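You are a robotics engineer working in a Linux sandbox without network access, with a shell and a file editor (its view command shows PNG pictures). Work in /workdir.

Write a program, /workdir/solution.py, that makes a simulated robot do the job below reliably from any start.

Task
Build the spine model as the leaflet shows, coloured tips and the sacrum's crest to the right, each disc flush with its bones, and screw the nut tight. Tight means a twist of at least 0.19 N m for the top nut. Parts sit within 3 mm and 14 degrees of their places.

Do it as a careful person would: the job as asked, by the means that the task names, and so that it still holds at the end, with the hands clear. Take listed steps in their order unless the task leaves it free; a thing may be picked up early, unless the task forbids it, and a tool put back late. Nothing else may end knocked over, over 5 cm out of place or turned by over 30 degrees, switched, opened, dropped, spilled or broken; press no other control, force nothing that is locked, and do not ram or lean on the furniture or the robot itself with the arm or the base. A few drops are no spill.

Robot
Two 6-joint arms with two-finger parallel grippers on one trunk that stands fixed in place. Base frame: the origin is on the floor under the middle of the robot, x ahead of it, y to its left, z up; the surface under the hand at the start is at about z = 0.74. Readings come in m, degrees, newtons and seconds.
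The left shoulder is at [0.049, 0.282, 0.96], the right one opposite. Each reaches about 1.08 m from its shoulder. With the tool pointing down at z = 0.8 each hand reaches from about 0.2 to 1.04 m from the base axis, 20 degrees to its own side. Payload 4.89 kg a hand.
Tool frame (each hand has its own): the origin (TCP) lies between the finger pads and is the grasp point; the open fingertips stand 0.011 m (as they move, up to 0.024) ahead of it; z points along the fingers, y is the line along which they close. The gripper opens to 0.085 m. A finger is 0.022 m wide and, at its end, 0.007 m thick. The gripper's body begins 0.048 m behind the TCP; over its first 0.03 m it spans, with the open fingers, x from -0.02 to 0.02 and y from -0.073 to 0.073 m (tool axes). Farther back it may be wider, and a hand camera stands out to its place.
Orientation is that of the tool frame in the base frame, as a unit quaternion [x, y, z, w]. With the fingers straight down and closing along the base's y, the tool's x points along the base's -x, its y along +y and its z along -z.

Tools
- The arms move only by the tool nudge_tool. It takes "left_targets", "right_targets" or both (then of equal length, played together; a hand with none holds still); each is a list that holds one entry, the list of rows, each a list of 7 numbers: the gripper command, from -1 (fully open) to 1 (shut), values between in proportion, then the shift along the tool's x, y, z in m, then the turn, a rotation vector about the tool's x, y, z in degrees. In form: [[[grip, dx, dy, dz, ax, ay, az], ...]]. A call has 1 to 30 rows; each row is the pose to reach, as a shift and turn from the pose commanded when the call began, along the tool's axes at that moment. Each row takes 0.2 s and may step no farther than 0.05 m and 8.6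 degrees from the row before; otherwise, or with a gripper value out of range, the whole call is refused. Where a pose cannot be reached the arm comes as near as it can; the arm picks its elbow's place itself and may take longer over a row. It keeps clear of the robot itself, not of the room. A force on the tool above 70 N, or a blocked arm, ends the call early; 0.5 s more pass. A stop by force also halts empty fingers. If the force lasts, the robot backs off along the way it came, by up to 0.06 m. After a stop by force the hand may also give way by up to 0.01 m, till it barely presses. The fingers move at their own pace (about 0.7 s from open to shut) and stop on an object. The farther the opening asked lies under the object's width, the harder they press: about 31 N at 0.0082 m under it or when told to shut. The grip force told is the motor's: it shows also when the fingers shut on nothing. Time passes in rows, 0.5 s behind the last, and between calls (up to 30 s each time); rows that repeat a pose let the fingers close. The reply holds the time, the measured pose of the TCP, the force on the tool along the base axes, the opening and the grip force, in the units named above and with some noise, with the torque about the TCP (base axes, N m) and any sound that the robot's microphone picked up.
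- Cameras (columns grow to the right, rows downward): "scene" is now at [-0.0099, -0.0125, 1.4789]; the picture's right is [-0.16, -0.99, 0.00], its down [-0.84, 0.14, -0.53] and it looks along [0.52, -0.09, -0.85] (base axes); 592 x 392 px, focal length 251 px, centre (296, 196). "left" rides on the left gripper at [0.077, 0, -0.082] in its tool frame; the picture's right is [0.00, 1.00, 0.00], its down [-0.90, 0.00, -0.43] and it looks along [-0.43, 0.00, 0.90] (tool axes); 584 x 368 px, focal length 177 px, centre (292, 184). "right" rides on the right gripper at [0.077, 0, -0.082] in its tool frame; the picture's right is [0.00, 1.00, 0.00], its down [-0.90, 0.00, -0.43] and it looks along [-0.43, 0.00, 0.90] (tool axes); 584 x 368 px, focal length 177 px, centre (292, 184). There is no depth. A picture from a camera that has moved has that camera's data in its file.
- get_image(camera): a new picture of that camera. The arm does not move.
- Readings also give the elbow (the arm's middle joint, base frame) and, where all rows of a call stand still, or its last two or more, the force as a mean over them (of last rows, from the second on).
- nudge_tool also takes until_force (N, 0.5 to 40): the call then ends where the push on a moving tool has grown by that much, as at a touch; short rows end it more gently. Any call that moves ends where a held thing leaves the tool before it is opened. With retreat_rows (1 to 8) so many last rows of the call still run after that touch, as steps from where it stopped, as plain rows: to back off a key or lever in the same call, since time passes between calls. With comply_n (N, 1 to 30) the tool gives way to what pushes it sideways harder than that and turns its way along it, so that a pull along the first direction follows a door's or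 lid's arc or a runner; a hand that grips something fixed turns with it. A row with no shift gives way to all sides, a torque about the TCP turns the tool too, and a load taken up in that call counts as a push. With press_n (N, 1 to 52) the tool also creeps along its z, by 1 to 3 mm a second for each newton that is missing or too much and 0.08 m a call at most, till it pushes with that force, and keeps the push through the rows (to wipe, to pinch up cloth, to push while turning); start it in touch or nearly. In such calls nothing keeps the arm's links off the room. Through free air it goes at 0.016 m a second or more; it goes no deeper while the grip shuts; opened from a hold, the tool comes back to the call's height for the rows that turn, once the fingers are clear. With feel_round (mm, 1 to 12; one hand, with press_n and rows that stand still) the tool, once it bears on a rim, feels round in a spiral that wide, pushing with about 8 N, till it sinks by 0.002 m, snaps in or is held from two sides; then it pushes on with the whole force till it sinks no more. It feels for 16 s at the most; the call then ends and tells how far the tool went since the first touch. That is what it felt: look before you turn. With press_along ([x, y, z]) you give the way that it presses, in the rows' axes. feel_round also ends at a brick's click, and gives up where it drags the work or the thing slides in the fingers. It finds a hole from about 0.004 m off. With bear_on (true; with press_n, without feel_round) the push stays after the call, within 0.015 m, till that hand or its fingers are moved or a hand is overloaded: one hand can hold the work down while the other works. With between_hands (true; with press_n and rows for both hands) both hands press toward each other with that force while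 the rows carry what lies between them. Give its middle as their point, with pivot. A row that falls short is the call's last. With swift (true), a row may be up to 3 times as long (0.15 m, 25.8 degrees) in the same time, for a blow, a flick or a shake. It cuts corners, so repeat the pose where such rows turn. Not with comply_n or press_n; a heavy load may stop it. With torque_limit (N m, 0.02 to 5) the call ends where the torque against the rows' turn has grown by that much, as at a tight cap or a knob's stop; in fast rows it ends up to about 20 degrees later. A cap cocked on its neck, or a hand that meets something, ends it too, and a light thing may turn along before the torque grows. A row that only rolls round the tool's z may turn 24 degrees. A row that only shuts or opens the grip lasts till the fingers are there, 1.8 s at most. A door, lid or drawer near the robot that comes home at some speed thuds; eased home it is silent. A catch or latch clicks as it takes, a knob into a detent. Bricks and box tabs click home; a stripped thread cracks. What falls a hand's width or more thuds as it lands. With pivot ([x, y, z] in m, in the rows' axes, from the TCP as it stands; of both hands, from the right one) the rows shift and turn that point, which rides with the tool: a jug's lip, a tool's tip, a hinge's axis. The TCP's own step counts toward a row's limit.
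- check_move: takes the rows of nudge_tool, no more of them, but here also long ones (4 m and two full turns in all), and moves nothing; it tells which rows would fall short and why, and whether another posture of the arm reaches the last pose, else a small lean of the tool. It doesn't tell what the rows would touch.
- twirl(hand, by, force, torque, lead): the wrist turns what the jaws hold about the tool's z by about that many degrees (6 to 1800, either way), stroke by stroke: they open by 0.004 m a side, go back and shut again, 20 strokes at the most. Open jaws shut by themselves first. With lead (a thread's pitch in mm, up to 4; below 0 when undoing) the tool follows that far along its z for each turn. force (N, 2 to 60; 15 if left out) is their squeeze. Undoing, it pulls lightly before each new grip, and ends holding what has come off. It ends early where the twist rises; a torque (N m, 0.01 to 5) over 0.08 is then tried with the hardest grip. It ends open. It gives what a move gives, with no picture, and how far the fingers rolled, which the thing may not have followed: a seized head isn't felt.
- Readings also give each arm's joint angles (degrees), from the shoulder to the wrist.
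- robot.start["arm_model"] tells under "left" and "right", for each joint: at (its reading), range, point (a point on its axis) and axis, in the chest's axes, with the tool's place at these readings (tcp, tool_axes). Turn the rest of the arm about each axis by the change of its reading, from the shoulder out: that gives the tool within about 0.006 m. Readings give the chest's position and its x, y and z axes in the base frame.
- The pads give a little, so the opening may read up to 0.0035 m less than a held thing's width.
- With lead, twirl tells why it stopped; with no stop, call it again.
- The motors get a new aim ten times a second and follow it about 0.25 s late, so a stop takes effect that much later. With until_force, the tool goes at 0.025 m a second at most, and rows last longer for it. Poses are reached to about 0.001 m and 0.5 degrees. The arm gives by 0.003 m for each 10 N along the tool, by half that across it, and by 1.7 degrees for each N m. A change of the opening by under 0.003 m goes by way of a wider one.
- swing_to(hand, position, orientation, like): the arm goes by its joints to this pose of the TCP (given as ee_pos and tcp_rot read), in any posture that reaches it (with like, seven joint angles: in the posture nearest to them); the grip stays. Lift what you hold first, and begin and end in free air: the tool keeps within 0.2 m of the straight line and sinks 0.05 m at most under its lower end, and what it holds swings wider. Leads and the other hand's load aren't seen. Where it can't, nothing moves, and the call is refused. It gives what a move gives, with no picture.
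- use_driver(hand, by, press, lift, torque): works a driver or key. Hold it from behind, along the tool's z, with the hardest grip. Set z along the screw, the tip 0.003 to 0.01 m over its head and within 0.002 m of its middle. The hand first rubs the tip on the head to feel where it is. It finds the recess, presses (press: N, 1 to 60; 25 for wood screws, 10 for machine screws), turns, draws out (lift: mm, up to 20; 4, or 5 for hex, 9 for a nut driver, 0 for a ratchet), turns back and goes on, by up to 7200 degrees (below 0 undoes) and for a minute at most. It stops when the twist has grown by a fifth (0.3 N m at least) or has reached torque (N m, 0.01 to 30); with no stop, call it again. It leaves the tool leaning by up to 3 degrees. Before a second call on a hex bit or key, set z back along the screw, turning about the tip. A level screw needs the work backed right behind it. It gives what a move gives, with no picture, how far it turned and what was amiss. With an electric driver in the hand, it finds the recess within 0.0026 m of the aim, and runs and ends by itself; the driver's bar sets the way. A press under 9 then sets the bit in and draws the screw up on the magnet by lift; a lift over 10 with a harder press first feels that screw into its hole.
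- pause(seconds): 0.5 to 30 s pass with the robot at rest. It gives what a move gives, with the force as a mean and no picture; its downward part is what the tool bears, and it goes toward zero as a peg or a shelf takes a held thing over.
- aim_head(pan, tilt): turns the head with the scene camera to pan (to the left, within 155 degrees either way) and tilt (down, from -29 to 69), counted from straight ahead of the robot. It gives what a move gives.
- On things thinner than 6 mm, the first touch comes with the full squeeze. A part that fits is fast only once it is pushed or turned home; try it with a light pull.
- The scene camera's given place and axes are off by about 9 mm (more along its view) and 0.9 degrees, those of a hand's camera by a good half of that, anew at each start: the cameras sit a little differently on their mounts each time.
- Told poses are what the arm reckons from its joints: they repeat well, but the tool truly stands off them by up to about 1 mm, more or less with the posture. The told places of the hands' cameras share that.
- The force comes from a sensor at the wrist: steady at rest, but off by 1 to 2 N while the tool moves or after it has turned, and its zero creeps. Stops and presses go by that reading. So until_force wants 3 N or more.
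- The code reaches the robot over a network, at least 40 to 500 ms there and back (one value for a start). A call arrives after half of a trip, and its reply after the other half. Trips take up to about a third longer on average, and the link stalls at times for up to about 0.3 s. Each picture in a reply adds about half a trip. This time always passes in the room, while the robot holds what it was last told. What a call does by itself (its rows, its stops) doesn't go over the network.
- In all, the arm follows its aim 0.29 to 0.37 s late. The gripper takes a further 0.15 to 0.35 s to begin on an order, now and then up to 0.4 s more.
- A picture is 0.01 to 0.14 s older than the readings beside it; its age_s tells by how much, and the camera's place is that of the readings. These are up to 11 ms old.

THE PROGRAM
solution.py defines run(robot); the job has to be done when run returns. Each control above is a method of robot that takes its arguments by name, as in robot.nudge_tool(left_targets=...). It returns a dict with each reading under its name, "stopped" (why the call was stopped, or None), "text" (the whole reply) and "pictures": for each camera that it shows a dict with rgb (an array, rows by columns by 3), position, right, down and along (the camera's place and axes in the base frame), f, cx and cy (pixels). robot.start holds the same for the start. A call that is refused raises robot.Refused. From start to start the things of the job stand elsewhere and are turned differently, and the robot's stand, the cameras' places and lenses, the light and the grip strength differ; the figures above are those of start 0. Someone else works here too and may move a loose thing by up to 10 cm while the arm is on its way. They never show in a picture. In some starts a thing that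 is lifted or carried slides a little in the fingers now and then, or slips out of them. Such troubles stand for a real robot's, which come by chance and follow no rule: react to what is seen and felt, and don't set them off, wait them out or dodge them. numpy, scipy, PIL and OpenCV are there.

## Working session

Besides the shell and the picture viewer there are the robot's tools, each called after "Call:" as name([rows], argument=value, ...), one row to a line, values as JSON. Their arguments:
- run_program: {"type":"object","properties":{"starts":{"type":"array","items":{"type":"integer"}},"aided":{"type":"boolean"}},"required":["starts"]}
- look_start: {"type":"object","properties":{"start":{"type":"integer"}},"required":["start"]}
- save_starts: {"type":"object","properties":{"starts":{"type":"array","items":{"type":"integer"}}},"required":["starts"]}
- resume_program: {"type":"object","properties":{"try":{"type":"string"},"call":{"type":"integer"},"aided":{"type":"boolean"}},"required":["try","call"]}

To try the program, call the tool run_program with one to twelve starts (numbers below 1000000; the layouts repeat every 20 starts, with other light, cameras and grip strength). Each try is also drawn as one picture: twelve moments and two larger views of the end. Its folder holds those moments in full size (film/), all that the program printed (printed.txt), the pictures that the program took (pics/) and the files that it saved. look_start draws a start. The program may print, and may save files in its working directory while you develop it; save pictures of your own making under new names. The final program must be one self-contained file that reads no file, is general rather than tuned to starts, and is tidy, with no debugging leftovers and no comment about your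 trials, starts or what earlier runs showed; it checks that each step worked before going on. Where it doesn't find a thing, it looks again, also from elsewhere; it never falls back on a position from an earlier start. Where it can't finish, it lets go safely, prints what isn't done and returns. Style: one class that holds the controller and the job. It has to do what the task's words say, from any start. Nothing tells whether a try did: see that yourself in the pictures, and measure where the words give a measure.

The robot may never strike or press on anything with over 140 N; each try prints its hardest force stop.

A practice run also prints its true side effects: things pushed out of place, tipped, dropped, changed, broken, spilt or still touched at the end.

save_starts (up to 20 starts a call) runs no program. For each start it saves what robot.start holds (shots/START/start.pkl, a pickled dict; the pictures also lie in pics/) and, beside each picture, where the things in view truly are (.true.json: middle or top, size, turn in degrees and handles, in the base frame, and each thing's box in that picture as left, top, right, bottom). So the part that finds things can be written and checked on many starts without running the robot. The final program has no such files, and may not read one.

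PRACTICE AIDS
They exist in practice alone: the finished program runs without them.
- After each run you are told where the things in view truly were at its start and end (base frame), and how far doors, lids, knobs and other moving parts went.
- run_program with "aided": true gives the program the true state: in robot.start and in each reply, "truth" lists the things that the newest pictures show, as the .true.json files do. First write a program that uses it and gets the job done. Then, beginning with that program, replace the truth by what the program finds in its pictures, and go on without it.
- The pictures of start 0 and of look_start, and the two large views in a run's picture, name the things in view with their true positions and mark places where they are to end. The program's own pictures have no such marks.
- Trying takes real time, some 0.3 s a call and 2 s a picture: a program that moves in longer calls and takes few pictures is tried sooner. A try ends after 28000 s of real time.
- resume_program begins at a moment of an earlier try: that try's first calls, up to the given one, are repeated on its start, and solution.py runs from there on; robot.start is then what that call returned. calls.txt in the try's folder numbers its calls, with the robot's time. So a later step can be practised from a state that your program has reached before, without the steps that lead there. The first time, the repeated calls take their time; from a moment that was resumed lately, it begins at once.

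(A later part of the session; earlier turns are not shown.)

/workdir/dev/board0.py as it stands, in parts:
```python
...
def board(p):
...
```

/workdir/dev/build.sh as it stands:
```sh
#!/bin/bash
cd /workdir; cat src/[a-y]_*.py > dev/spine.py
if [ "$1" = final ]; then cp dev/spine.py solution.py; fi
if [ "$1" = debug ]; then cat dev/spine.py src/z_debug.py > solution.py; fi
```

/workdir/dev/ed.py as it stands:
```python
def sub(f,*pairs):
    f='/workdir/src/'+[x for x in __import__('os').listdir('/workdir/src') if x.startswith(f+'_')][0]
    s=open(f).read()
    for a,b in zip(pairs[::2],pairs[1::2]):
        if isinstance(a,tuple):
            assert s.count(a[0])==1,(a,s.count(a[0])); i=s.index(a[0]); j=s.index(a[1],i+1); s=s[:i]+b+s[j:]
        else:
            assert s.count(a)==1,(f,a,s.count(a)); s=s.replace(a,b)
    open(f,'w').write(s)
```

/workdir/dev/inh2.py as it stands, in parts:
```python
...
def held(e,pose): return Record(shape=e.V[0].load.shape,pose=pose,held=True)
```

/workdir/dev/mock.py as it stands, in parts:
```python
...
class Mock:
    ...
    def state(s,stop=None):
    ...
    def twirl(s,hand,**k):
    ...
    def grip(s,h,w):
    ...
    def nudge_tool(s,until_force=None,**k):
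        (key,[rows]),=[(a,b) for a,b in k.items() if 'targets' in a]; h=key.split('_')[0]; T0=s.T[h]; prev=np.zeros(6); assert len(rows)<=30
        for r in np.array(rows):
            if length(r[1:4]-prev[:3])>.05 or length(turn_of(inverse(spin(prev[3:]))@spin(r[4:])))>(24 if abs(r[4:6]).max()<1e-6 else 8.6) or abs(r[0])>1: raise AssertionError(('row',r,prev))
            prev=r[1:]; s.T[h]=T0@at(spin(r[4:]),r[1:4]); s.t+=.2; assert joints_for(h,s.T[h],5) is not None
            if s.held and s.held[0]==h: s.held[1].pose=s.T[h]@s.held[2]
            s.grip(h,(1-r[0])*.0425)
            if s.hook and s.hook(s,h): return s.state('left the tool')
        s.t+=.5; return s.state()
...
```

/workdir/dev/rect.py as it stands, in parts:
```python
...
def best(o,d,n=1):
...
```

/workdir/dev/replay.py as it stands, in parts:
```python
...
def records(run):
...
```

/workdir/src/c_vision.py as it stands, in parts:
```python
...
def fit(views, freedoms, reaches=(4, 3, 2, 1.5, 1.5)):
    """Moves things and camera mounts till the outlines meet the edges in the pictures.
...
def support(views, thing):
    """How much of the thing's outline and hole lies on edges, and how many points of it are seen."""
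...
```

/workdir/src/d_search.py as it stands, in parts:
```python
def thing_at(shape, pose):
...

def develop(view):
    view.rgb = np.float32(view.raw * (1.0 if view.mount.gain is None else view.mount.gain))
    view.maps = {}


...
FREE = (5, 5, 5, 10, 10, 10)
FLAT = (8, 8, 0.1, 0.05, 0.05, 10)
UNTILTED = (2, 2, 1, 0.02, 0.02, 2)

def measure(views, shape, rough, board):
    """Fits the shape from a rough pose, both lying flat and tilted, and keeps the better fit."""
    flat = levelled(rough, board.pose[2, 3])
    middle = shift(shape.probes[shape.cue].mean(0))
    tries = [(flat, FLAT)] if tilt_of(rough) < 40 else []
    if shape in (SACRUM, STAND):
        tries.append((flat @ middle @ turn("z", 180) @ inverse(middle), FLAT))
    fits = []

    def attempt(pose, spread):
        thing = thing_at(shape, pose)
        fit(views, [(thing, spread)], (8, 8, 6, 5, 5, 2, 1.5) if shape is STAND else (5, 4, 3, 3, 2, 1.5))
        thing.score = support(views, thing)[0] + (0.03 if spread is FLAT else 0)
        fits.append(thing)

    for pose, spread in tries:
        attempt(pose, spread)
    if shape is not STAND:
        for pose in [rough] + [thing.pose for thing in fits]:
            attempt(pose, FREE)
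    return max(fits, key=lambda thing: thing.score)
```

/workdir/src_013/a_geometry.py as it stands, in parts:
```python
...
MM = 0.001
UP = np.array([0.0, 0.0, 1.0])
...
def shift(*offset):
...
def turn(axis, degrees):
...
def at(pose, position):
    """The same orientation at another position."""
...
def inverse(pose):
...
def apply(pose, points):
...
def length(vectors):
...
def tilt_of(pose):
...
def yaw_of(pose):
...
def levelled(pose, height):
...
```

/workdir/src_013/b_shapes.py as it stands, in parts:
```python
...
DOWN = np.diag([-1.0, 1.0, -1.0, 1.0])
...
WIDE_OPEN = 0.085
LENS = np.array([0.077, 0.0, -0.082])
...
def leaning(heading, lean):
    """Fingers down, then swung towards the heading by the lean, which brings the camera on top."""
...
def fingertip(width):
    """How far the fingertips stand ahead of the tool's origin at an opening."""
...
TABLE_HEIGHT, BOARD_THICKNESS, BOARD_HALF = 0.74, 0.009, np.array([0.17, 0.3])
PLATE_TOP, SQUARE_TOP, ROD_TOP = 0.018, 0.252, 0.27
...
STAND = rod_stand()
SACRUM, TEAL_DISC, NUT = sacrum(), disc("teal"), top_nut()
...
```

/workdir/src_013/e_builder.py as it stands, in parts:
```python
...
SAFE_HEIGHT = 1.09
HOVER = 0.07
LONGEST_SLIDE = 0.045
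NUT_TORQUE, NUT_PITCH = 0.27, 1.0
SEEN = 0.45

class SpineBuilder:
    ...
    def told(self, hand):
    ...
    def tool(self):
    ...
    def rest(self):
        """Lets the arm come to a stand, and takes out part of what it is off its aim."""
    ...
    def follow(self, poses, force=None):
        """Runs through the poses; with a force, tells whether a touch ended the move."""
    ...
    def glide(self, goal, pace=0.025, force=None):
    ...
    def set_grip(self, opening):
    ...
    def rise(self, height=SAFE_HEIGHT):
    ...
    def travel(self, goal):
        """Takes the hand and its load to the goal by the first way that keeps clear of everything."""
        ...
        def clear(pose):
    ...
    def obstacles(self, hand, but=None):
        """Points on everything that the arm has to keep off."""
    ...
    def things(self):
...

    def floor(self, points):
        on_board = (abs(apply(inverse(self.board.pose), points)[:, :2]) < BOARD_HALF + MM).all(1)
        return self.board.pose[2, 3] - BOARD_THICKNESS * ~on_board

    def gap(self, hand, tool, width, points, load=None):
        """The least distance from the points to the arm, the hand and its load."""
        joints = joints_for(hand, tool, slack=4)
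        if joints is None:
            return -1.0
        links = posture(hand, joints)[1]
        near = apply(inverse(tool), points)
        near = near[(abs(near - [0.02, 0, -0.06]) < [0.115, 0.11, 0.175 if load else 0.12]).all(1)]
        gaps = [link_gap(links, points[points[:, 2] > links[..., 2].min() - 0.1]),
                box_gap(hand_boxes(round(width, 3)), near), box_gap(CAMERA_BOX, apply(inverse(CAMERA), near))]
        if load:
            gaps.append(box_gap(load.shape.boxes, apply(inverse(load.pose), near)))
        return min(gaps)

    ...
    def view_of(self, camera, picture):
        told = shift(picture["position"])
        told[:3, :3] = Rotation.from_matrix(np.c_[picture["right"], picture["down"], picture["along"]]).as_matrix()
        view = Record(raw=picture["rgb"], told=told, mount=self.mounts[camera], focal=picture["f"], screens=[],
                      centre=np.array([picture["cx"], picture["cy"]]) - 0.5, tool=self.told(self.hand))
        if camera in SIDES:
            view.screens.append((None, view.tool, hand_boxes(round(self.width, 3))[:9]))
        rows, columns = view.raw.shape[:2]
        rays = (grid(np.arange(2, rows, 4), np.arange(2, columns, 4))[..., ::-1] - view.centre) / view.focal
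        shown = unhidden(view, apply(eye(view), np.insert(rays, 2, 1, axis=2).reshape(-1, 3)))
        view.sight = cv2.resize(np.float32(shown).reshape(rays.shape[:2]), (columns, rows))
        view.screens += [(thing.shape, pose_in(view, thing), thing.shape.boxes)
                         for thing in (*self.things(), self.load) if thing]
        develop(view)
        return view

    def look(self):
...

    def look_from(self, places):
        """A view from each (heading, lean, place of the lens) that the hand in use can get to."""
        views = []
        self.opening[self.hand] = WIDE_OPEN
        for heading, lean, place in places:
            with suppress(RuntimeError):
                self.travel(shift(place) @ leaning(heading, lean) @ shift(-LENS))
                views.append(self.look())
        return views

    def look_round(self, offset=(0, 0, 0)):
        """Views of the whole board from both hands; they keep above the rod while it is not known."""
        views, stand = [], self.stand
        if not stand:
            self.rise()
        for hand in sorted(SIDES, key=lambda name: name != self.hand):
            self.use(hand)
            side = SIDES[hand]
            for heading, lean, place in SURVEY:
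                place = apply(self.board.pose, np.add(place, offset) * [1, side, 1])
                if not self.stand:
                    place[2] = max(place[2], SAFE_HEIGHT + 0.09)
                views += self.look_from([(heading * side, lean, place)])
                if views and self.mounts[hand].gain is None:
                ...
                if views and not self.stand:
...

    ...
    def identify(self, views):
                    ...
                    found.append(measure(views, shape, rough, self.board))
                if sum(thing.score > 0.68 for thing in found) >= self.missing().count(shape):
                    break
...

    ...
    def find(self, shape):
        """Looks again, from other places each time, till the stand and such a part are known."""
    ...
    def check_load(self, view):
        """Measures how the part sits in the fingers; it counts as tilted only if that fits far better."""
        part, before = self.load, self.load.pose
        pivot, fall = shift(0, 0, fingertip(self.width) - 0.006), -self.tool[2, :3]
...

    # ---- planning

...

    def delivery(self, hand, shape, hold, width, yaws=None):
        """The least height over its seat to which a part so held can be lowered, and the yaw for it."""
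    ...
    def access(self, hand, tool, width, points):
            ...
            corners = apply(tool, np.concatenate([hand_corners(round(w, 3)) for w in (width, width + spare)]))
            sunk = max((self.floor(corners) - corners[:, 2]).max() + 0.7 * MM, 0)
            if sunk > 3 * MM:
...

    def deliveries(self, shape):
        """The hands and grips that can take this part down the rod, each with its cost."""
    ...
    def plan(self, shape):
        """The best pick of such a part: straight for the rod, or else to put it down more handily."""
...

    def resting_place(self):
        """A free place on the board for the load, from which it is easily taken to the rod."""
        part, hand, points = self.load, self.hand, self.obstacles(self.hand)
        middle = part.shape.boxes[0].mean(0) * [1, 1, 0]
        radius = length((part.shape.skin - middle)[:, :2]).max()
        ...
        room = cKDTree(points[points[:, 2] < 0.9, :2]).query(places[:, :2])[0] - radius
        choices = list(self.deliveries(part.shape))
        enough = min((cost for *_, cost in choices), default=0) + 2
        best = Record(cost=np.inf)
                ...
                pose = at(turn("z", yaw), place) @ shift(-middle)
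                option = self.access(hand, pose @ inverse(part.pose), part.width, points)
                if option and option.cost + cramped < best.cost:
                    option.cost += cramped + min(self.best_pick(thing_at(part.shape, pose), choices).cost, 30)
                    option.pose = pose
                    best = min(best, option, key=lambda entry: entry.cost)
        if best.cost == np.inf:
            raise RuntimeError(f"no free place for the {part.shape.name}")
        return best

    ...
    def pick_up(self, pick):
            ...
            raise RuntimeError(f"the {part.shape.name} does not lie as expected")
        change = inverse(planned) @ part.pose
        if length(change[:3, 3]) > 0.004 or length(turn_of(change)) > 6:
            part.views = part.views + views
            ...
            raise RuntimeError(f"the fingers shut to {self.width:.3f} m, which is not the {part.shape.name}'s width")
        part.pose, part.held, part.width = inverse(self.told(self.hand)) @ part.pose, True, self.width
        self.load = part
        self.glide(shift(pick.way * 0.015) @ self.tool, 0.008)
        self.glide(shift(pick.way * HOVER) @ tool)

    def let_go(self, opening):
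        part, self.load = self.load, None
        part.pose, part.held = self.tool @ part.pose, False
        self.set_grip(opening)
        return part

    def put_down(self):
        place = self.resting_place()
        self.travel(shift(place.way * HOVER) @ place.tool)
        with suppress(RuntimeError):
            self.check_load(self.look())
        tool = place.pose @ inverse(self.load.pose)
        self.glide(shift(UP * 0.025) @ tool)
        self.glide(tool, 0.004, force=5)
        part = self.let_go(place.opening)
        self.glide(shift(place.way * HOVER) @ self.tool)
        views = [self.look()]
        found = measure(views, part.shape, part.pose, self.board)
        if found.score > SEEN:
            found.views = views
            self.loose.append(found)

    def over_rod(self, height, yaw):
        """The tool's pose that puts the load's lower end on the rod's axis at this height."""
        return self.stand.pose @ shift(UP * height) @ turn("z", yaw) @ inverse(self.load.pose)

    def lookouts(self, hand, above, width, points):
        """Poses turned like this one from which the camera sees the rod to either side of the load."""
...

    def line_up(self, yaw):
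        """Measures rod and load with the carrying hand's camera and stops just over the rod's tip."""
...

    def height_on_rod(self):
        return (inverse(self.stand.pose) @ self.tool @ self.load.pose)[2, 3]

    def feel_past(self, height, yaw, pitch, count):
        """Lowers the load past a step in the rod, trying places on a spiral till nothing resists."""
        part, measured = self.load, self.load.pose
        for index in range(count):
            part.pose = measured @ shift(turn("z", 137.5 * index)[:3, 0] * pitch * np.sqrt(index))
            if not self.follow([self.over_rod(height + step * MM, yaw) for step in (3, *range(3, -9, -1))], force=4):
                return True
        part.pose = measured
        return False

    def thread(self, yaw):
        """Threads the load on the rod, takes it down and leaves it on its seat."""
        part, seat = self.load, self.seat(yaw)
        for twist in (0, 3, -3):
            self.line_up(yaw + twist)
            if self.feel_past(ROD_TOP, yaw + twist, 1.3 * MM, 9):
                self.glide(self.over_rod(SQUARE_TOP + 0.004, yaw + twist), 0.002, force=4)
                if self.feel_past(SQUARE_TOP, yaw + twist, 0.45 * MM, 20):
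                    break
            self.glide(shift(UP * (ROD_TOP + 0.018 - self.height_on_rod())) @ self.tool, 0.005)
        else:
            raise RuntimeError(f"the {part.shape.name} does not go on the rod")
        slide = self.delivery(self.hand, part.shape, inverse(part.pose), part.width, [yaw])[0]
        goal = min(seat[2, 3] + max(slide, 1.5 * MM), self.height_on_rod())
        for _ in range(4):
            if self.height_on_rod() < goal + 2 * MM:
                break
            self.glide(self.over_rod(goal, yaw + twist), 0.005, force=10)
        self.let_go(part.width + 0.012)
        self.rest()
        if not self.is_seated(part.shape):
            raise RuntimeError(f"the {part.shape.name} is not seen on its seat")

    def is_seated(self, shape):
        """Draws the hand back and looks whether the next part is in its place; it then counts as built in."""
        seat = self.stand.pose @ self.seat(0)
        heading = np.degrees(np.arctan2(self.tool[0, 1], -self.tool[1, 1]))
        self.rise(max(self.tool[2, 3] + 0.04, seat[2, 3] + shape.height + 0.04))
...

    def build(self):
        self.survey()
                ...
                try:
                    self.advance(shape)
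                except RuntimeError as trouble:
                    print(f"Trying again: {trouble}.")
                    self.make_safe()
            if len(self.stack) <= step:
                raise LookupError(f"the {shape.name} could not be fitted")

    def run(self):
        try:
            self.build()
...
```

```bash
cd /workdir/dev; export OMP_NUM_THREADS=1; python - <<'E'
from ed import sub
s=open('/workdir/src/d_search.py').read()
i=s.index("def measure(")
s=s[:i]+'''def floor_under(board, points):
    on_board = (abs(apply(inverse(board.pose), points)[:, :2]) < BOARD_HALF + MM).all(1)
    return board.pose[2, 3] - BOARD_THICKNESS * ~on_board


def measure(views, shape, rough, board):
    """Fits the shape from a rough pose, both lying flat and tilted, and keeps the likelier fit."""
    flat = levelled(rough, floor_under(board, rough[None, :3, 3])[0])
    middle = shift(shape.probes[shape.cue].mean(0))
    tries = [(flat, FLAT)] if tilt_of(rough) < 40 else []
    if shape in (SACRUM, STAND):
        tries.append((flat @ middle @ turn("z", 180) @ inverse(middle), FLAT))
    fits = []

    def attempt(pose, spread):
        thing = thing_at(shape, pose)
        fit(views, [(thing, spread)], (8, 8, 6, 5, 5, 2, 1.5) if shape is STAND else (5, 4, 3, 3, 2, 1.5))
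        points = apply(thing.pose, shape.vertices)
        floor = floor_under(board, points)
        sunk = max(floor.min() - points[:, 2].min() - MM, 0)
        doubt = 0 if spread is FLAT else 0.03 if np.ptp(floor) else 0.08
        thing.score = support(views, thing)[0] - doubt - 30 * sunk
        fits.append(thing)

    for pose, spread in tries:
        attempt(pose, spread)
    if shape is not STAND:
        for pose in [rough] + [thing.pose for thing in fits]:
            attempt(pose, FREE)
    return max(fits, key=lambda thing: thing.score)


'''
open('/workdir/src/d_search.py','w').write(s)
sub('e',
("    def floor(self, points):","    def gap("),"",
"self.floor(corners)","floor_under(self.board, corners)",
"thing.score > 0.68 for","thing.score > 0.65 for",
"SEEN = 0.45","SEEN = 0.43",
"apply(inverse(load.pose), near)","apply(inverse(load.in_hand), near)",
("        view.screens += [(thing.shape, pose_in","        develop(view)"),
"""        view.screens += [(thing.shape, thing.pose, thing.shape.boxes) for thing in self.things()]
        if self.load:
            view.screens.append((self.load.shape, view.tool @ self.load.in_hand, self.load.shape.boxes))
""",
("    def look_from(","    def look_round("),'''    def look_from(self, places):
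        """A view from each (heading, lean, place of the lens) that the hand in use can get to."""
        self.opening[self.hand] = WIDE_OPEN
        for heading, lean, place in places:
            pose = shift(place) @ leaning(heading, lean) @ shift(-LENS)
            if self.gap(self.hand, pose, WIDE_OPEN, self.obstacles(self.hand)) > 0.01:
                with suppress(RuntimeError):
                    self.travel(pose)
                    yield self.look()

''',
("        part, before = self.load, self.load.pose","    # ---- planning"),'''        load = self.load
        pivot = view.tool @ shift(0, 0, fingertip(self.width) - 0.006)
        before = view.tool @ load.in_hand
        guesses = [(before, UNTILTED), (before, FREE)]
        guesses += [(shift(-UP * slide * MM) @ pivot @ turn("y", angle) @ inverse(pivot) @ before, FREE)
                    for slide, angle in product((0, 7, 15, 25), (0, 15, -15, 35, -35, 60, -60))]
        best, load.width = 0.4, self.width
        for index, (pose, spread) in enumerate(guesses):
            part = thing_at(load.shape, pose)
            fit([view], [(part, spread)], (8, 6, 4, 3, 2, 1.5, 1.5)[index < 2:])
            score = support([view], part)[0] - 0.1 * (spread is FREE)
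            if score > best:
                best, load.in_hand = score, inverse(view.tool) @ part.pose
            if index and best > 0.6:
                break
        if best <= 0.4:
            raise RuntimeError(f"the {load.shape.name} cannot be made out between the fingers")

''',
("    def resting_place(self):","        middle = part.shape"),'''    def resting_place(self):
        """A free place on the board for the load, from which it is easily taken to the rod."""
        part, hand, points = self.load, self.hand, self.obstacles(self.hand)
''',
"pose @ inverse(part.pose), part.width, points)","pose @ inverse(part.in_hand), part.width, points)",
"""        if best.cost == np.inf:
            raise RuntimeError(f"no free place for the {part.shape.name}")
        return best""","""        return best if best.cost < np.inf else part.origin""",
"""                    option.pose = pose
""","",
"""        change = inverse(planned) @ part.pose
""","""        if part.shape is NUT:
            part.pose = part.pose @ turn("z", -yaw_of(inverse(planned) @ part.pose))
        change = inverse(planned) @ part.pose
""",
("        part.pose, part.held, part.width = inverse","        self.glide(shift(pick.way * 0.015)"),
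"""        self.load = Record(shape=part.shape, in_hand=inverse(self.told(self.hand)) @ part.pose,
                           width=self.width, origin=pick)
""",
("    def let_go(self","    def lookouts("),'''    def let_go(self, opening):
        self.load = None
        self.set_grip(opening)

    def put_down(self):
        """Lowers the load on a free place, or else on the one it came from, till it touches."""
        load, place = self.load, self.resting_place()
        try:
            self.travel(shift(place.way * HOVER) @ place.tool)
        except RuntimeError:
            place = load.origin
            self.travel(shift(place.way * HOVER) @ place.tool)
        self.glide(shift(place.way * 0.01) @ place.tool, 0.005, force=5) or self.glide(place.tool, 0.002, force=5)
        pose = self.tool @ load.in_hand
        self.let_go(place.opening)
        self.glide(shift(place.way * HOVER) @ place.tool)
        views = [self.look()]
        found = measure(views, load.shape, pose, self.board)
        if found.score > SEEN:
            found.views = views
            self.loose.append(found)

    def over_rod(self, height, yaw):
        """The tool's pose that puts the load's lower end on the rod's axis at this height."""
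        return self.stand.pose @ shift(UP * height) @ turn("z", yaw) @ inverse(self.load.in_hand)

''',
("    def height_on_rod(self):","    def build(self):"),'''    def height_on_rod(self):
        return (inverse(self.stand.pose) @ self.tool @ self.load.in_hand)[2, 3]

    def lift_off_rod(self):
        self.glide(shift(UP * (ROD_TOP + 0.018 - self.height_on_rod())) @ self.tool, 0.005)

    def dip(self, height, yaw, aside=(0, 0, 0)):
        """Lowers the load gently through a height on the rod, and tells whether it touched."""
        steps = (3, *range(3, -9, -1))
        return self.follow([shift(aside) @ self.over_rod(height + step * MM, yaw) for step in steps], force=4)

    def feel_past(self, height, yaw, pitch, count, depth=7.5 * MM):
        """Lowers the load past a step in the rod, trying places on a spiral till it sinks that deep."""
        load, measured = self.load, self.load.in_hand
        for index in range(count):
            load.in_hand = measured @ shift(turn("z", 137.5 * index)[:3, 0] * pitch * np.sqrt(index))
            self.dip(height, yaw)
            if self.height_on_rod() < height - depth:
                return True
        load.in_hand = measured
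        return False

    def thread(self, yaw):
        """Threads the load on the rod, takes it down and leaves it on its seat."""
        load, seat = self.load, self.seat(yaw)
        for twist in (0, 3, -3):
            self.line_up(yaw + twist)
            if self.feel_past(ROD_TOP, yaw + twist, 1.3 * MM, 12):
                self.glide(self.over_rod(SQUARE_TOP + 0.004, yaw + twist), 0.002, force=4)
                if self.feel_past(SQUARE_TOP, yaw + twist, 0.45 * MM, 20):
                    break
            self.lift_off_rod()
        else:
            raise RuntimeError(f"the {load.shape.name} does not go on the rod")
        slide = self.delivery(self.hand, load.shape, inverse(load.in_hand), load.width, [yaw])[0]
        goal = min(seat[2, 3] + max(slide, 1.5 * MM), self.height_on_rod())
        for force in (8, 12, 16, 16, 16):
            if self.glide(self.over_rod(goal, yaw + twist), 0.005, force) and self.height_on_rod() > goal + 0.006:
                self.set_grip(load.width - 0.003)  # a lighter grip lets a cocked part straighten
            else:
                break
        self.let_go(load.width + 0.012)
        self.rest()
        if not self.is_seated(load.shape):
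            raise RuntimeError(f"the {load.shape.name} is not seen on its seat")

    def is_seated(self, shape):
        """Draws the hand back and looks whether the next part is in its place; it then counts as built in."""
        seat = self.stand.pose @ self.seat(0)
        heading = np.degrees(np.arctan2(self.tool[0, 1], -self.tool[1, 1]))
        self.rise(max(self.tool[2, 3] + 0.04, seat[2, 3] + shape.height + 0.04))
        lens = np.array([-0.11, 0, shape.height + 0.15])
        places = ((angle, 40, apply(at(turn("z", angle), seat[:3, 3]), lens))
                  for angle in heading + np.array([0, 40, -40, 80, -80, 120, -120, 160, -160]))
        views = []
        for view in islice(self.look_from(places), 3):
            views.append(view)
            part = thing_at(shape, seat)
            fit(views, [(part, (0.5, 0.5, 2, 0.1, 0.1, 0.1 if shape is NUT else 4))])
            miss = inverse(seat) @ part.pose
            if support(views, part)[0] > SEEN and abs(miss[2, 3]) < 3 * MM and abs(yaw_of(miss)) < 12:
                part.seat = self.seat(yaw_of(miss))
                self.stack.append(part)
                return True
        return False

    def screw_on(self, yaw):
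        """Sets the nut on the thread, runs it down and tightens it."""
        nut = self.load
        self.line_up(yaw)
        if self.dip(ROD_TOP, yaw, aside=self.tool[:3, 1] * 0.005):  # its rim on the tip tells its height
            nut.in_hand = nut.in_hand @ shift(UP * (ROD_TOP - self.height_on_rod()))
        if not self.feel_past(ROD_TOP, yaw, 0.5 * MM, 30, depth=4.5 * MM):
            raise RuntimeError("the nut does not go on the thread")
        self.let_go(nut.width + 0.008)
        self.tighten()

    def tighten(self):
        tips = apply(self.stand.pose @ self.seat(0), UP * 0.008)[2]
        upright = turn("z", yaw_of(self.tool @ DOWN)) @ DOWN
        wrench = at(upright, [*self.tool[:2, 3], tips + fingertip(self.width)])
        for _ in range(8):
            self.glide(at(self.tool, wrench[:3, 3]), 0.002, force=6)
            self.state = self.robot.twirl(hand=self.hand, by=900, force=15, torque=NUT_TORQUE, lead=NUT_PITCH)
            self.aim[self.hand] = self.told(self.hand)
            stop = self.state["stopped"]
            if stop:
                break
        self.set_grip(0.045)
        if "torque asked" not in str(stop) or not self.is_seated(NUT):
            raise RuntimeError("the nut is not tight on the top vertebra")

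    # ---- the job

    def advance(self, shape):
        """One attempt at the next part: it ends on the rod, or on the board ready for a better grip."""
        self.find(shape)
        self.pick_up(self.plan(shape))
        self.check_load(self.look())
        slide, yaw = self.delivery(self.hand, shape, inverse(self.load.in_hand), self.load.width)
        if slide > LONGEST_SLIDE + 0.015:
            self.put_down()
        elif shape is NUT:
            self.screw_on(yaw)
        else:
            self.thread(yaw)
        self.failed.pop()

    def make_safe(self):
        """Puts down what the hand still holds and lifts it clear."""
        if self.load and self.width > self.load.width / 2:
            if self.stand and length((self.tool @ self.load.in_hand - self.stand.pose)[:2, 3]) < 0.02:
                self.lift_off_rod()
            self.put_down()
        else:
            self.let_go(max(self.opening[self.hand], self.width + 0.012, 0.03))
            self.rise(min(self.tool[2, 3] + HOVER, SAFE_HEIGHT))

''',
"""        choices = list(self.deliveries(part.shape))
        enough""","""        choices = list(self.deliveries(part.shape)) if self.stand else []
        enough""",
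"""                try:
                    self.advance(shape)
                except RuntimeError as trouble:
                    print(f"Trying again: {trouble}.")
                    self.make_safe()
""","""                try:
                    self.advance(shape)
                except RuntimeError as trouble:
                    print(f"Trying again: {trouble}.")
                    try:
                        self.make_safe()
                    except RuntimeError:
                        self.make_safe()
""")
E
./build.sh debug; python - <<'E'
s=open('mock.py').read()
s=s.replace("            if s.hook and","""            if until_force and s.held and s.held[0]==h:
                q=(inverse(s.stand.pose)@s.held[1].pose)[:3,3]
                if .002<length(q[:2])<.02 and .26<q[2]<.27: return s.state('touch')
            if s.hook and""")
open('mock.py','w').write(s)
E
(python mock.py 0 2 6 > /tmp/s1.txt & python mock.py 7 12 15 > /tmp/s2.txt; wait); cat /tmp/s1.txt /tmp/s2.txt
```

```text
--- 0
The spine model is built and its nut is tight.
Rsac:48/1 Rtea:48/1 Rred:48/1 Rred:48/1 Rora:51/1 Rtea:48/5 Ryel:25/1 Ltea:48/5 Lgre:48/1 Ltea:25/1 Rblu:25/1 (put) Ltop:0/4 | sim 851 cpu 56 pics 89 calls 371
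--- 2
The spine model is built and its nut is tight.
(put) Lsac:48/1 Ltea:48/1 Rred:51/1 Rred:48/0 Lora:48/1 Ltea:48/5 Ryel:25/1 Rtea:48/5 Lgre:48/1 Ltea:0/5 Rblu:0/1 Rtop:0/4 | sim 877 cpu 46 pics 89 calls 379
--- 6
The spine model is built and its nut is tight.
Rsac:48/1 Rtea:48/1 Rred:51/1 Rred:48/0 Lora:48/1 Ltea:48/5 Ryel:51/1 Rtea:48/5 Lgre:48/1 Ltea:25/1 Rblu:0/1 Rtop:0/4 | sim 829 cpu 42 pics 85 calls 359
--- 7
The spine model is built and its nut is tight.
Lsac:48/1 Ltea:48/1 Rred:51/1 Rred:48/0 Lora:25/17 Ltea:48/5 Ryel:25/1 Rtea:48/5 Lgre:48/1 Ltea:25/1 Rblu:25/1 Rtop:0/4 | sim 833 cpu 44 pics 85 calls 358
--- 12
The spine model is built and its nut is tight.
Lsac:48/1 Ltea:48/1 Rred:48/1 Rred:48/1 Lora:25/18 Ltea:48/5 Ryel:48/1 Rtea:48/5 Rgre:25/1 Ltea:48/1 Rblu:48/1 (put) Rtop:0/3 | sim 880 cpu 51 pics 89 calls 378
--- 15
The spine model is built and its nut is tight.
Lsac:48/1 Ltea:48/1 Lred:48/1 Lred:48/0 Lora:25/30 Ltea:48/5 Lyel:25/1 Ltea:48/5 Lgre:48/1 Ltea:25/1 Rblu:0/1 Rtop:0/3 | sim 841 cpu 44 pics 85 calls 359
```

```bash
cd /workdir/dev; export OMP_NUM_THREADS=1; python - <<'E'
from ed import sub
sub('e',("        tips = apply(self.stand.pose @ self.seat(0), UP * 0.008)[2]","            self.state = self.robot.twirl"),
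'''        place = apply(self.stand.pose @ self.seat(0), UP * (0.008 + fingertip(self.width)))
        for _ in range(8):
            self.glide(at(self.tool, place), 0.002, force=6)
''')
E
./build.sh debug; python mock.py 16; (nohup python mock.py $(seq 20 39) > /tmp/m20.txt 2>&1 &)
```

```text
--- 16
The spine model is built and its nut is tight.
(put) Lsac:48/1 Ltea:48/0 Lred:48/1 Lred:48/0 Lora:25/17 Ltea:48/5 Ryel:0/42 Rtea:48/5 Lgre:48/1 Ltea:0/5 Rblu:0/1 Rtop:0/3 | sim 867 cpu 43 pics 89 calls 376
```

Call:
run_program(starts=[2,6,7,12,15,16], aided=true)

```text
start 2: the program ran to its end; ended at 1149 s after 611 calls; force stops 0; side effects: none; picture: runs/014_start2/film.png
truly, at the start (base frame, m): model sacrum middle [0.651, 0.06, 0.779], turned -44.0 degrees; spinal disc middle [0.395, 0.182, 0.754], turned -45.0 degrees; red-tipped vertebra middle [0.399, -0.245, 0.764], turned 7.0 degrees; spinal disc middle [0.565, -0.11, 0.754], turned -100.0 degrees; orange-tipped vertebra middle [0.589, 0.296, 0.764], turned 116.0 degrees; spinal disc middle [0.497, -0.11, 0.754], turned 140.0 degrees; yellow-tipped vertebra middle [0.66, -0.158, 0.764], turned 14.0 degrees; spinal disc middle [0.534, 0.153, 0.754], turned 12.0 degrees; green-tipped vertebra middle [0.391, 0.293, 0.764], turned -166.0 degrees; spinal disc middle [0.696, 0.242, 0.754], turned -44.0 degrees; blue-tipped vertebra middle [0.54, -0.214, 0.764], turned -90.0 degrees; top nut middle [0.648, -0.061, 0.756], turned -36.0 degrees; kneading disc middle [0.538, -0.375, 0.751], turned -90.0 degrees; idler gear middle [0.645, -0.36, 0.75], turned -90.0 degrees; kneading disc middle [0.42, -0.375, 0.751], turned -90.0 degrees; drive gear middle [0.65, -0.45, 0.761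], turned -90.0 degrees
truly, at the end (base frame, m): model sacrum middle [0.515, 0.028, 0.797], turned -90.0 degrees; spinal disc middle [0.515, 0.037, 0.975], turned -92.0 degrees; red-tipped vertebra middle [0.515, 0.015, 0.852], turned -90.0 degrees; orange-tipped vertebra middle [0.515, 0.018, 0.888], turned -90.0 degrees; yellow-tipped vertebra middle [0.515, 0.019, 0.924], turned -90.0 degrees; spinal disc middle [0.515, 0.036, 0.939], turned 90.0 degrees; green-tipped vertebra middle [0.514, 0.017, 0.96], turned -92.0 degrees; spinal disc middle [0.515, 0.037, 0.904], turned 90.0 degrees; blue-tipped vertebra middle [0.515, 0.013, 0.996], turned -91.0 degrees; top nut middle [0.515, 0.036, 1.014], turned 2.0 degrees; massage knob middle [0.391, -0.59, 0.753], turned 90.0 degrees; machine housing middle [0.511, -0.56, 0.765], turned -90.0 degrees; massage knob middle [0.391, -0.53, 0.753], turned 90.0 degrees
Trying again: the sacrum is no longer where it was.
The spine model is built and its nut is tight.

start 6: the program ran to its end; ended at 1210 s after 662 calls; force stops 0; side effects: none; picture: runs/014_start6/film.png
truly, at the start (base frame, m): model sacrum middle [0.767, -0.003, 0.779], turned -122.0 degrees; spinal disc middle [0.517, 0.035, 0.754], turned 12.0 degrees; red-tipped vertebra middle [0.528, -0.299, 0.764], turned -90.0 degrees; spinal disc middle [0.675, -0.142, 0.754], turned 26.0 degrees; orange-tipped vertebra middle [0.616, 0.196, 0.764], turned -67.0 degrees; spinal disc middle [0.565, -0.16, 0.754], turned -80.0 degrees; yellow-tipped vertebra middle [0.75, -0.258, 0.764], turned -90.0 degrees; spinal disc middle [0.591, 0.089, 0.754], turned -9.0 degrees; green-tipped vertebra middle [0.48, 0.211, 0.764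], turned 150.0 degrees; spinal disc middle [0.744, 0.194, 0.754], turned -89.0 degrees; blue-tipped vertebra middle [0.64, -0.264, 0.764], turned -90.0 degrees; top nut middle [0.732, -0.126, 0.756], turned 69.0 degrees; kneading disc middle [0.638, -0.425, 0.751], turned -90.0 degrees; kneading disc middle [0.52, -0.425, 0.751], turned -90.0 degrees; rod stand middle [0.615, -0.025, 0.884], turned -90.0 degrees; idler gear middle [0.745, -0.41, 0.75], turned -90.0 degrees
truly, at the end (base frame, m): model sacrum middle [0.615, -0.022, 0.797], turned -90.0 degrees; spinal disc middle [0.615, -0.013, 0.94], turned 89.0 degrees; red-tipped vertebra middle [0.615, -0.035, 0.852], turned -91.0 degrees; spinal disc middle [0.615, -0.013, 0.868], turned -91.0 degrees; orange-tipped vertebra middle [0.615, -0.031, 0.888], turned -90.0 degrees; spinal disc middle [0.615, -0.013, 0.832], turned 91.0 degrees; yellow-tipped vertebra middle [0.615, -0.031, 0.924], turned -91.0 degrees; spinal disc middle [0.615, -0.013, 0.904], turned 90.0 degrees; green-tipped vertebra middle [0.615, -0.032, 0.96], turned -90.0 degrees; spinal disc middle [0.615, -0.013, 0.975], turned 91.0 degrees; blue-tipped vertebra middle [0.615, -0.036, 0.996], turned -91.0 degrees; top nut middle [0.615, -0.013, 1.014], turned 42.0 degrees; massage knob middle [0.491, -0.64, 0.753], turned 90.0 degrees; massage knob middle [0.491, -0.58, 0.753], turned 90.0 degrees; machine housing middle [0.611, -0.61, 0.765], turned -90.0 degrees; massage knob middle [0.491, -0.52, 0.753], turned 90.0 degrees
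Trying again: the nut is not tight on the top vertebra.
Not done, as the top nut is nowhere to be seen. Still to fit: top nut.

start 7: the program ran to its end; ended at 1180 s after 715 calls; force stops 0; side effects: none; picture: runs/014_start7/film.png
truly, at the start (base frame, m): model sacrum middle [0.635, 0.107, 0.779], turned -90.0 degrees; spinal disc middle [0.39, 0.114, 0.754], turned -78.0 degrees; red-tipped vertebra middle [0.415, -0.281, 0.764], turned 38.0 degrees; spinal disc middle [0.549, -0.145, 0.754], turned 178.0 degrees; orange-tipped vertebra middle [0.552, 0.19, 0.764], turned 86.0 degrees; spinal disc middle [0.465, -0.16, 0.754], turned -80.0 degrees; yellow-tipped vertebra middle [0.671, -0.302, 0.764], turned -79.0 degrees; spinal disc middle [0.5, 0.098, 0.754], turned 123.0 degrees; green-tipped vertebra middle [0.406, 0.229, 0.764], turned 87.0 degrees; spinal disc middle [0.635, 0.292, 0.75], turned -71.0 degrees; blue-tipped vertebra middle [0.54, -0.264, 0.764], turned -90.0 degrees; top nut middle [0.623, -0.098, 0.756], turned 112.0 degrees; idler gear middle [0.645, -0.41, 0.75], turned -90.0 degrees; rod stand middle [0.515, -0.025, 0.884], turned -90.0 degrees; kneading disc middle [0.538, -0.425, 0.751], turned -90.0 degrees; spine kit board middle [0.535, -0.025, 0.75], turned -90.0 degrees
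truly, at the end (base frame, m): model sacrum middle [0.514, -0.021, 0.797], turned -90.0 degrees; spinal disc middle [0.514, -0.012, 0.832], turned -93.0 degrees; red-tipped vertebra middle [0.514, -0.035, 0.852], turned -90.0 degrees; orange-tipped vertebra middle [0.514, -0.032, 0.888], turned -91.0 degrees; spinal disc middle [0.514, -0.013, 0.94], turned 89.0 degrees; yellow-tipped vertebra middle [0.514, -0.031, 0.924], turned -91.0 degrees; spinal disc middle [0.515, -0.013, 0.904], turned -91.0 degrees; green-tipped vertebra middle [0.514, -0.033, 0.96], turned -91.0 degrees; spinal disc middle [0.515, -0.013, 0.975], turned -90.0 degrees; blue-tipped vertebra middle [0.515, -0.036, 0.996], turned -90.0 degrees; top nut middle [0.514, -0.013, 1.014], turned 76.0 degrees; massage knob middle [0.391, -0.64, 0.753], turned 90.0 degrees; machine housing middle [0.511, -0.61, 0.765], turned -90.0 degrees; massage knob middle [0.391, -0.58, 0.753], turned 90.0 degrees; massage knob middle [0.391, -0.52, 0.753], turned 90.0 degrees; drive gear middle [0.65, -0.68, 0.761], turned -90.0 degrees
Trying again: the nut is not tight on the top vertebra.
Not done, as the top nut is nowhere to be seen. Still to fit: top nut.

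start 12: the program ran to its end; ended at 1301 s after 605 calls; force stops 0; side effects: none; picture: runs/014_start12/film.png
truly, at the start (base frame, m): model sacrum middle [0.662, -0.012, 0.779], turned -146.0 degrees; spinal disc middle [0.414, -0.058, 0.754], turned -143.0 degrees; red-tipped vertebra middle [0.381, -0.394, 0.764], turned -63.0 degrees; spinal disc middle [0.583, -0.249, 0.754], turned 87.0 degrees; orange-tipped vertebra middle [0.541, 0.172, 0.762], turned -98.0 degrees; spinal disc middle [0.481, -0.255, 0.754], turned -84.0 degrees; yellow-tipped vertebra middle [0.664, -0.352, 0.764], turned 56.0 degrees; spinal disc middle [0.542, 0.029, 0.754], turned -83.0 degrees; green-tipped vertebra middle [0.405, 0.153, 0.764], turned -72.0 degrees; spinal disc middle [0.686, 0.17, 0.754], turned 93.0 degrees; blue-tipped vertebra middle [0.529, -0.373, 0.764], turned -43.0 degrees; top nut middle [0.641, -0.151, 0.756], turned -103.0 degrees; idler gear middle [0.645, -0.51, 0.75], turned -90.0 degrees; kneading disc middle [0.538, -0.525, 0.751], turned -90.0 degrees; drive gear middle [0.65, -0.6, 0.761], turned -90.0 degrees; spine leaflet middle [0.855, -0.186, 0.873], turned -92.0 degrees
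truly, at the end (base frame, m): model sacrum middle [0.515, -0.121, 0.797], turned -90.0 degrees; spinal disc middle [0.515, -0.113, 0.832], turned -90.0 degrees; red-tipped vertebra middle [0.514, -0.135, 0.852], turned -90.0 degrees; spinal disc middle [0.515, -0.113, 0.868], turned -91.0 degrees; orange-tipped vertebra middle [0.515, -0.132, 0.888], turned -90.0 degrees; spinal disc middle [0.515, -0.113, 0.939], turned -90.0 degrees; yellow-tipped vertebra middle [0.515, -0.131, 0.924], turned -90.0 degrees; spinal disc middle [0.515, -0.113, 0.904], turned 90.0 degrees; green-tipped vertebra middle [0.515, -0.133, 0.96], turned -90.0 degrees; spinal disc middle [0.515, -0.113, 0.975], turned 90.0 degrees; blue-tipped vertebra middle [0.515, -0.137, 0.996], turned -90.0 degrees; top nut middle [0.515, -0.113, 1.014], turned -24.0 degrees; machine housing middle [0.511, -0.71, 0.765], turned -90.0 degrees; massage knob middle [0.391, -0.74, 0.753], turned 90.0 degrees; massage knob middle [0.391, -0.68, 0.753], turned 90.0 degrees; massage knob middle [0.391, -0.62, 0.753], turned 90.0 degrees
The spine model is built and its nut is tight.

start 15: the program ran to its end; ended at 1937 s after 997 calls; force stops 0; side effects: none; picture: runs/014_start15/film.png
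truly, at the start (base frame, m): model sacrum middle [0.726, 0.094, 0.779], turned -151.0 degrees; spinal disc middle [0.428, 0.213, 0.754], turned -173.0 degrees; red-tipped vertebra middle [0.436, -0.017, 0.764], turned 9.0 degrees; spinal disc middle [0.615, -0.11, 0.754], turned -100.0 degrees; orange-tipped vertebra middle [0.589, 0.311, 0.764], turned 8.0 degrees; spinal disc middle [0.486, -0.127, 0.754], turned -4.0 degrees; yellow-tipped vertebra middle [0.731, -0.265, 0.764], turned -92.0 degrees; spinal disc middle [0.597, 0.178, 0.754], turned -30.0 degrees; green-tipped vertebra middle [0.478, 0.326, 0.764], turned 77.0 degrees; spinal disc middle [0.721, 0.232, 0.754], turned -148.0 degrees; blue-tipped vertebra middle [0.703, -0.104, 0.764], turned 1.0 degrees; top nut middle [0.748, -0.003, 0.756], turned -170.0 degrees; kneading disc middle [0.588, -0.375, 0.751], turned -90.0 degrees; idler gear middle [0.695, -0.36, 0.75], turned -90.0 degrees; kneading disc middle [0.47, -0.375, 0.751], turned -90.0 degrees; rod stand middle [0.565, 0.025, 0.884], turned -90.0 degrees
truly, at the end (base frame, m): model sacrum middle [0.565, 0.029, 0.797], turned -88.0 degrees; spinal disc middle [0.565, 0.038, 0.904], turned -90.0 degrees; red-tipped vertebra middle [0.565, 0.016, 0.852], turned -90.0 degrees; orange-tipped vertebra middle [0.564, 0.018, 0.888], turned -92.0 degrees; spinal disc middle [0.565, 0.037, 0.94], turned 89.0 degrees; yellow-tipped vertebra middle [0.565, 0.02, 0.924], turned -90.0 degrees; spinal disc middle [0.565, 0.037, 0.975], turned -89.0 degrees; green-tipped vertebra middle [0.565, 0.017, 0.96], turned -89.0 degrees; spinal disc middle [0.565, 0.037, 0.832], turned -88.0 degrees; blue-tipped vertebra middle [0.565, 0.013, 0.996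], turned -91.0 degrees; top nut middle [0.565, 0.037, 1.014], turned 86.0 degrees; massage knob middle [0.441, -0.59, 0.753], turned 90.0 degrees; massage knob middle [0.441, -0.53, 0.753], turned 90.0 degrees; machine housing middle [0.561, -0.56, 0.765], turned -90.0 degrees
Trying again: the teal disc has left the fingers.
Trying again: the teal disc has left the fingers.
Trying again: the teal disc has left the fingers.
Trying again: the teal disc has left the fingers.
Trying again: the nut is not tight on the top vertebra.
Not done, as the top nut is nowhere to be seen. Still to fit: top nut.

start 16: the program ran to its end; ended at 1435 s after 730 calls; force stops 0; side effects: none; picture: runs/014_start16/film.png
truly, at the start (base frame, m): model sacrum middle [0.668, 0.102, 0.779], turned -13.0 degrees; spinal disc middle [0.458, 0.069, 0.754], turned -174.0 degrees; red-tipped vertebra middle [0.431, -0.054, 0.764], turned -9.0 degrees; spinal disc middle [0.624, -0.163, 0.754], turned 76.0 degrees; orange-tipped vertebra middle [0.608, 0.231, 0.764], turned 179.0 degrees; spinal disc middle [0.505, -0.232, 0.754], turned 90.0 degrees; yellow-tipped vertebra middle [0.713, -0.235, 0.764], turned -176.0 degrees; spinal disc middle [0.575, 0.116, 0.754], turned -51.0 degrees; green-tipped vertebra middle [0.492, 0.225, 0.764], turned 79.0 degrees; spinal disc middle [0.745, 0.151, 0.754], turned 73.0 degrees; blue-tipped vertebra middle [0.59, -0.264, 0.764], turned -90.0 degrees; top nut middle [0.73, -0.087, 0.756], turned -13.0 degrees; kneading disc middle [0.588, -0.425, 0.751], turned -90.0 degrees; kneading disc middle [0.47, -0.425, 0.751], turned -90.0 degrees; idler gear middle [0.695, -0.41, 0.75], turned -90.0 degrees; massage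 knob middle [0.441, -0.52, 0.753], turned 90.0 degrees
truly, at the end (base frame, m): model sacrum middle [0.564, -0.021, 0.797], turned -90.0 degrees; spinal disc middle [0.564, -0.013, 0.832], turned -86.0 degrees; red-tipped vertebra middle [0.564, -0.034, 0.852], turned -90.0 degrees; orange-tipped vertebra middle [0.564, -0.032, 0.888], turned -90.0 degrees; spinal disc middle [0.564, -0.013, 0.94], turned -90.0 degrees; yellow-tipped vertebra middle [0.564, -0.031, 0.924], turned -90.0 degrees; spinal disc middle [0.564, -0.013, 0.904], turned 90.0 degrees; green-tipped vertebra middle [0.564, -0.032, 0.96], turned -91.0 degrees; spinal disc middle [0.565, -0.012, 0.975], turned -91.0 degrees; blue-tipped vertebra middle [0.564, -0.036, 0.996], turned -92.0 degrees; top nut middle [0.564, -0.013, 1.014], turned -53.0 degrees; massage knob middle [0.441, -0.64, 0.753], turned 90.0 degrees; massage knob middle [0.441, -0.58, 0.753], turned 90.0 degrees; machine housing middle [0.561, -0.61, 0.765], turned -90.0 degrees; massage knob middle [0.441, -0.52, 0.753], turned 90.0 degrees
Trying again: the nut is not tight on the top vertebra.
Not done, as the top nut is nowhere to be seen. Still to fit: top nut.
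```

```bash
cd /workdir/dev; export OMP_NUM_THREADS=1; python - <<'E'
from replay import *
for s in (2,6,7,12,15,16):
    r='014_start%d'%s; R=records(r); print(r)
    for i,x in enumerate(R):
        if x[0]=='twirl':
            o=x[2]; h=x[1]['hand']; print(' ',i,o['t'],np.array(R[i-1][2][h+'_ee_pos'])*1000,np.array(o[h+'_ee_pos'])*1000,o['fingers rolled'],o['strokes'],o['stopped'],o.get('heard',''))
E
(python summ.py 014_start{2,6,15} > /tmp/s1.txt &  python summ.py 014_start{7,12,16} > /tmp/s2.txt; wait); cat /tmp/s1.txt /tmp/s2.txt | tail -30; grep -c built /tmp/m20.txt; grep -v "built\|^[RL(]" /tmp/m20.txt | tr '\n' ' '
```

```text
014_start2
  597 1017.6 [ 511.6   35.5 1038.7] [ 514.7   35.8 1036.5] 900.0 7 None 
  599 1085.1 [ 513.    35.5 1038.7] [ 514.3   35.6 1036.7] 900.0 7 None 
  601 1135.2 [ 513.7   35.5 1038.9] [ 514.6   35.1 1037.3] 390.0 6 the twist at the wrist rose to the torque asked for 
014_start6
  515 883.0 [ 614.7  -14.7 1038.9] [ 614.9  -12.7 1038. ] 900.0 7 None 
  517 950.3 [ 615.   -13.3 1038. ] [ 614.7  -12.7 1036.9] 900.0 7 None 
  519 1020.5 [ 614.4  -13.5 1038.9] [ 614.8  -12.6 1038.1] 587.0 8 it turns too hard, or the strokes slip, at about 0.25 N m 
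014_start7
  554 897.8 [ 514.1  -12.2 1039.1] [ 514.   -12.2 1037.2] 900.0 7 None 
  556 965.7 [ 514.   -12.2 1039.3] [ 514.1  -11.8 1037.6] 900.0 7 None 
  558 1006.6 [ 513.9  -12.7 1038.6] [ 514.   -11.7 1037.9] 403.0 5 it turns too hard, or the strokes slip, at about 0.23 N m 
014_start12
  591 1173.3 [ 513.5 -114.5 1039.7] [ 514.5 -112.7 1036.5] 900.0 7 None 
  593 1240.3 [ 514.3 -113.6 1038.7] [ 515.4 -112.3 1037.5] 900.0 7 None 
  595 1284.7 [ 514.9 -114.2 1038.6] [ 515.  -111.7 1037.6] 397.0 5 the twist at the wrist rose to the torque asked for 
014_start15
  839 1598.9 [ 563.    35.9 1039. ] [ 564.8   37.1 1038. ] 900.0 7 None 
  841 1664.7 [ 563.7   35.7 1038.4] [ 564.7   36.6 1035.2] 900.0 7 None 
  843 1708.7 [ 563.5   36.8 1039.3] [ 565.2   35.9 1038.6] 353.0 5 it turns too hard, or the strokes slip, at about 0.26 N m 
014_start16
  573 1102.2 [ 564.   -12.1 1039.2] [ 563.9  -12.6 1036.5] 900.0 7 None 
  575 1168.5 [ 563.8  -12.3 1038.9] [ 565.   -12.4 1036.4] 900.0 7 None 
  577 1211.2 [ 563.8  -13.3 1038.6] [ 564.7  -12.2 1037.7] 379.0 5 it turns too hard, or the strokes slip, at about 0.25 N m 
20
--- 20 --- 21 Trying again: the fingers shut to 0.003 m, which is not the teal disc's width. --- 22 --- 23 --- 24 --- 25 --- 26 --- 27 --- 28 --- 29 --- 30 --- 31 --- 32 --- 33 --- 34 --- 35 --- 36 --- 37 --- 38 --- 39 Traceback (most recent call last):
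  File "/workdir/dev/summ.py", line 33, in <module>
    for r in sys.argv[1:]: summ(r)
                           ~~~~^^^
  File "/workdir/dev/summ.py", line 29, in summ
    m,b,S=replay(r,hook=hook); R=records(r)
          ~~~~~~^^^^^^^^^^^^^
  File "/workdir/dev/replay.py", line 46, in replay
    try: b.run()
         ~~~~~^^
  File "<string>", line 1389, in run
  File "<string>", line 1377, in build
  File "<string>", line 1350, in advance
  File "/workdir/dev/summ.py", line 10, in g
    i=p.i; pre=b.load and b.load.pose
                          ^^^^^^^^^^^
AttributeError: 'types.SimpleNamespace' object has no attribute 'pose'
Traceback (most recent call last):
  File "/workdir/dev/summ.py", line 33, in <module>
    for r in sys.argv[1:]: summ(r)
                           ~~~~^^^
  File "/workdir/dev/summ.py", line 29, in summ
    m,b,S=replay(r,hook=hook); R=records(r)
          ~~~~~~^^^^^^^^^^^^^
  File "/workdir/dev/replay.py", line 46, in replay
    try: b.run()
         ~~~~~^^
  File "<string>", line 1389, in run
  File "<string>", line 1377, in build
  File "<string>", line 1350, in advance
  File "/workdir/dev/summ.py", line 10, in g
    i=p.i; pre=b.load and b.load.pose
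                          ^^^^^^^^^^^
AttributeError: 'types.SimpleNamespace' object has no attribute 'pose'
```

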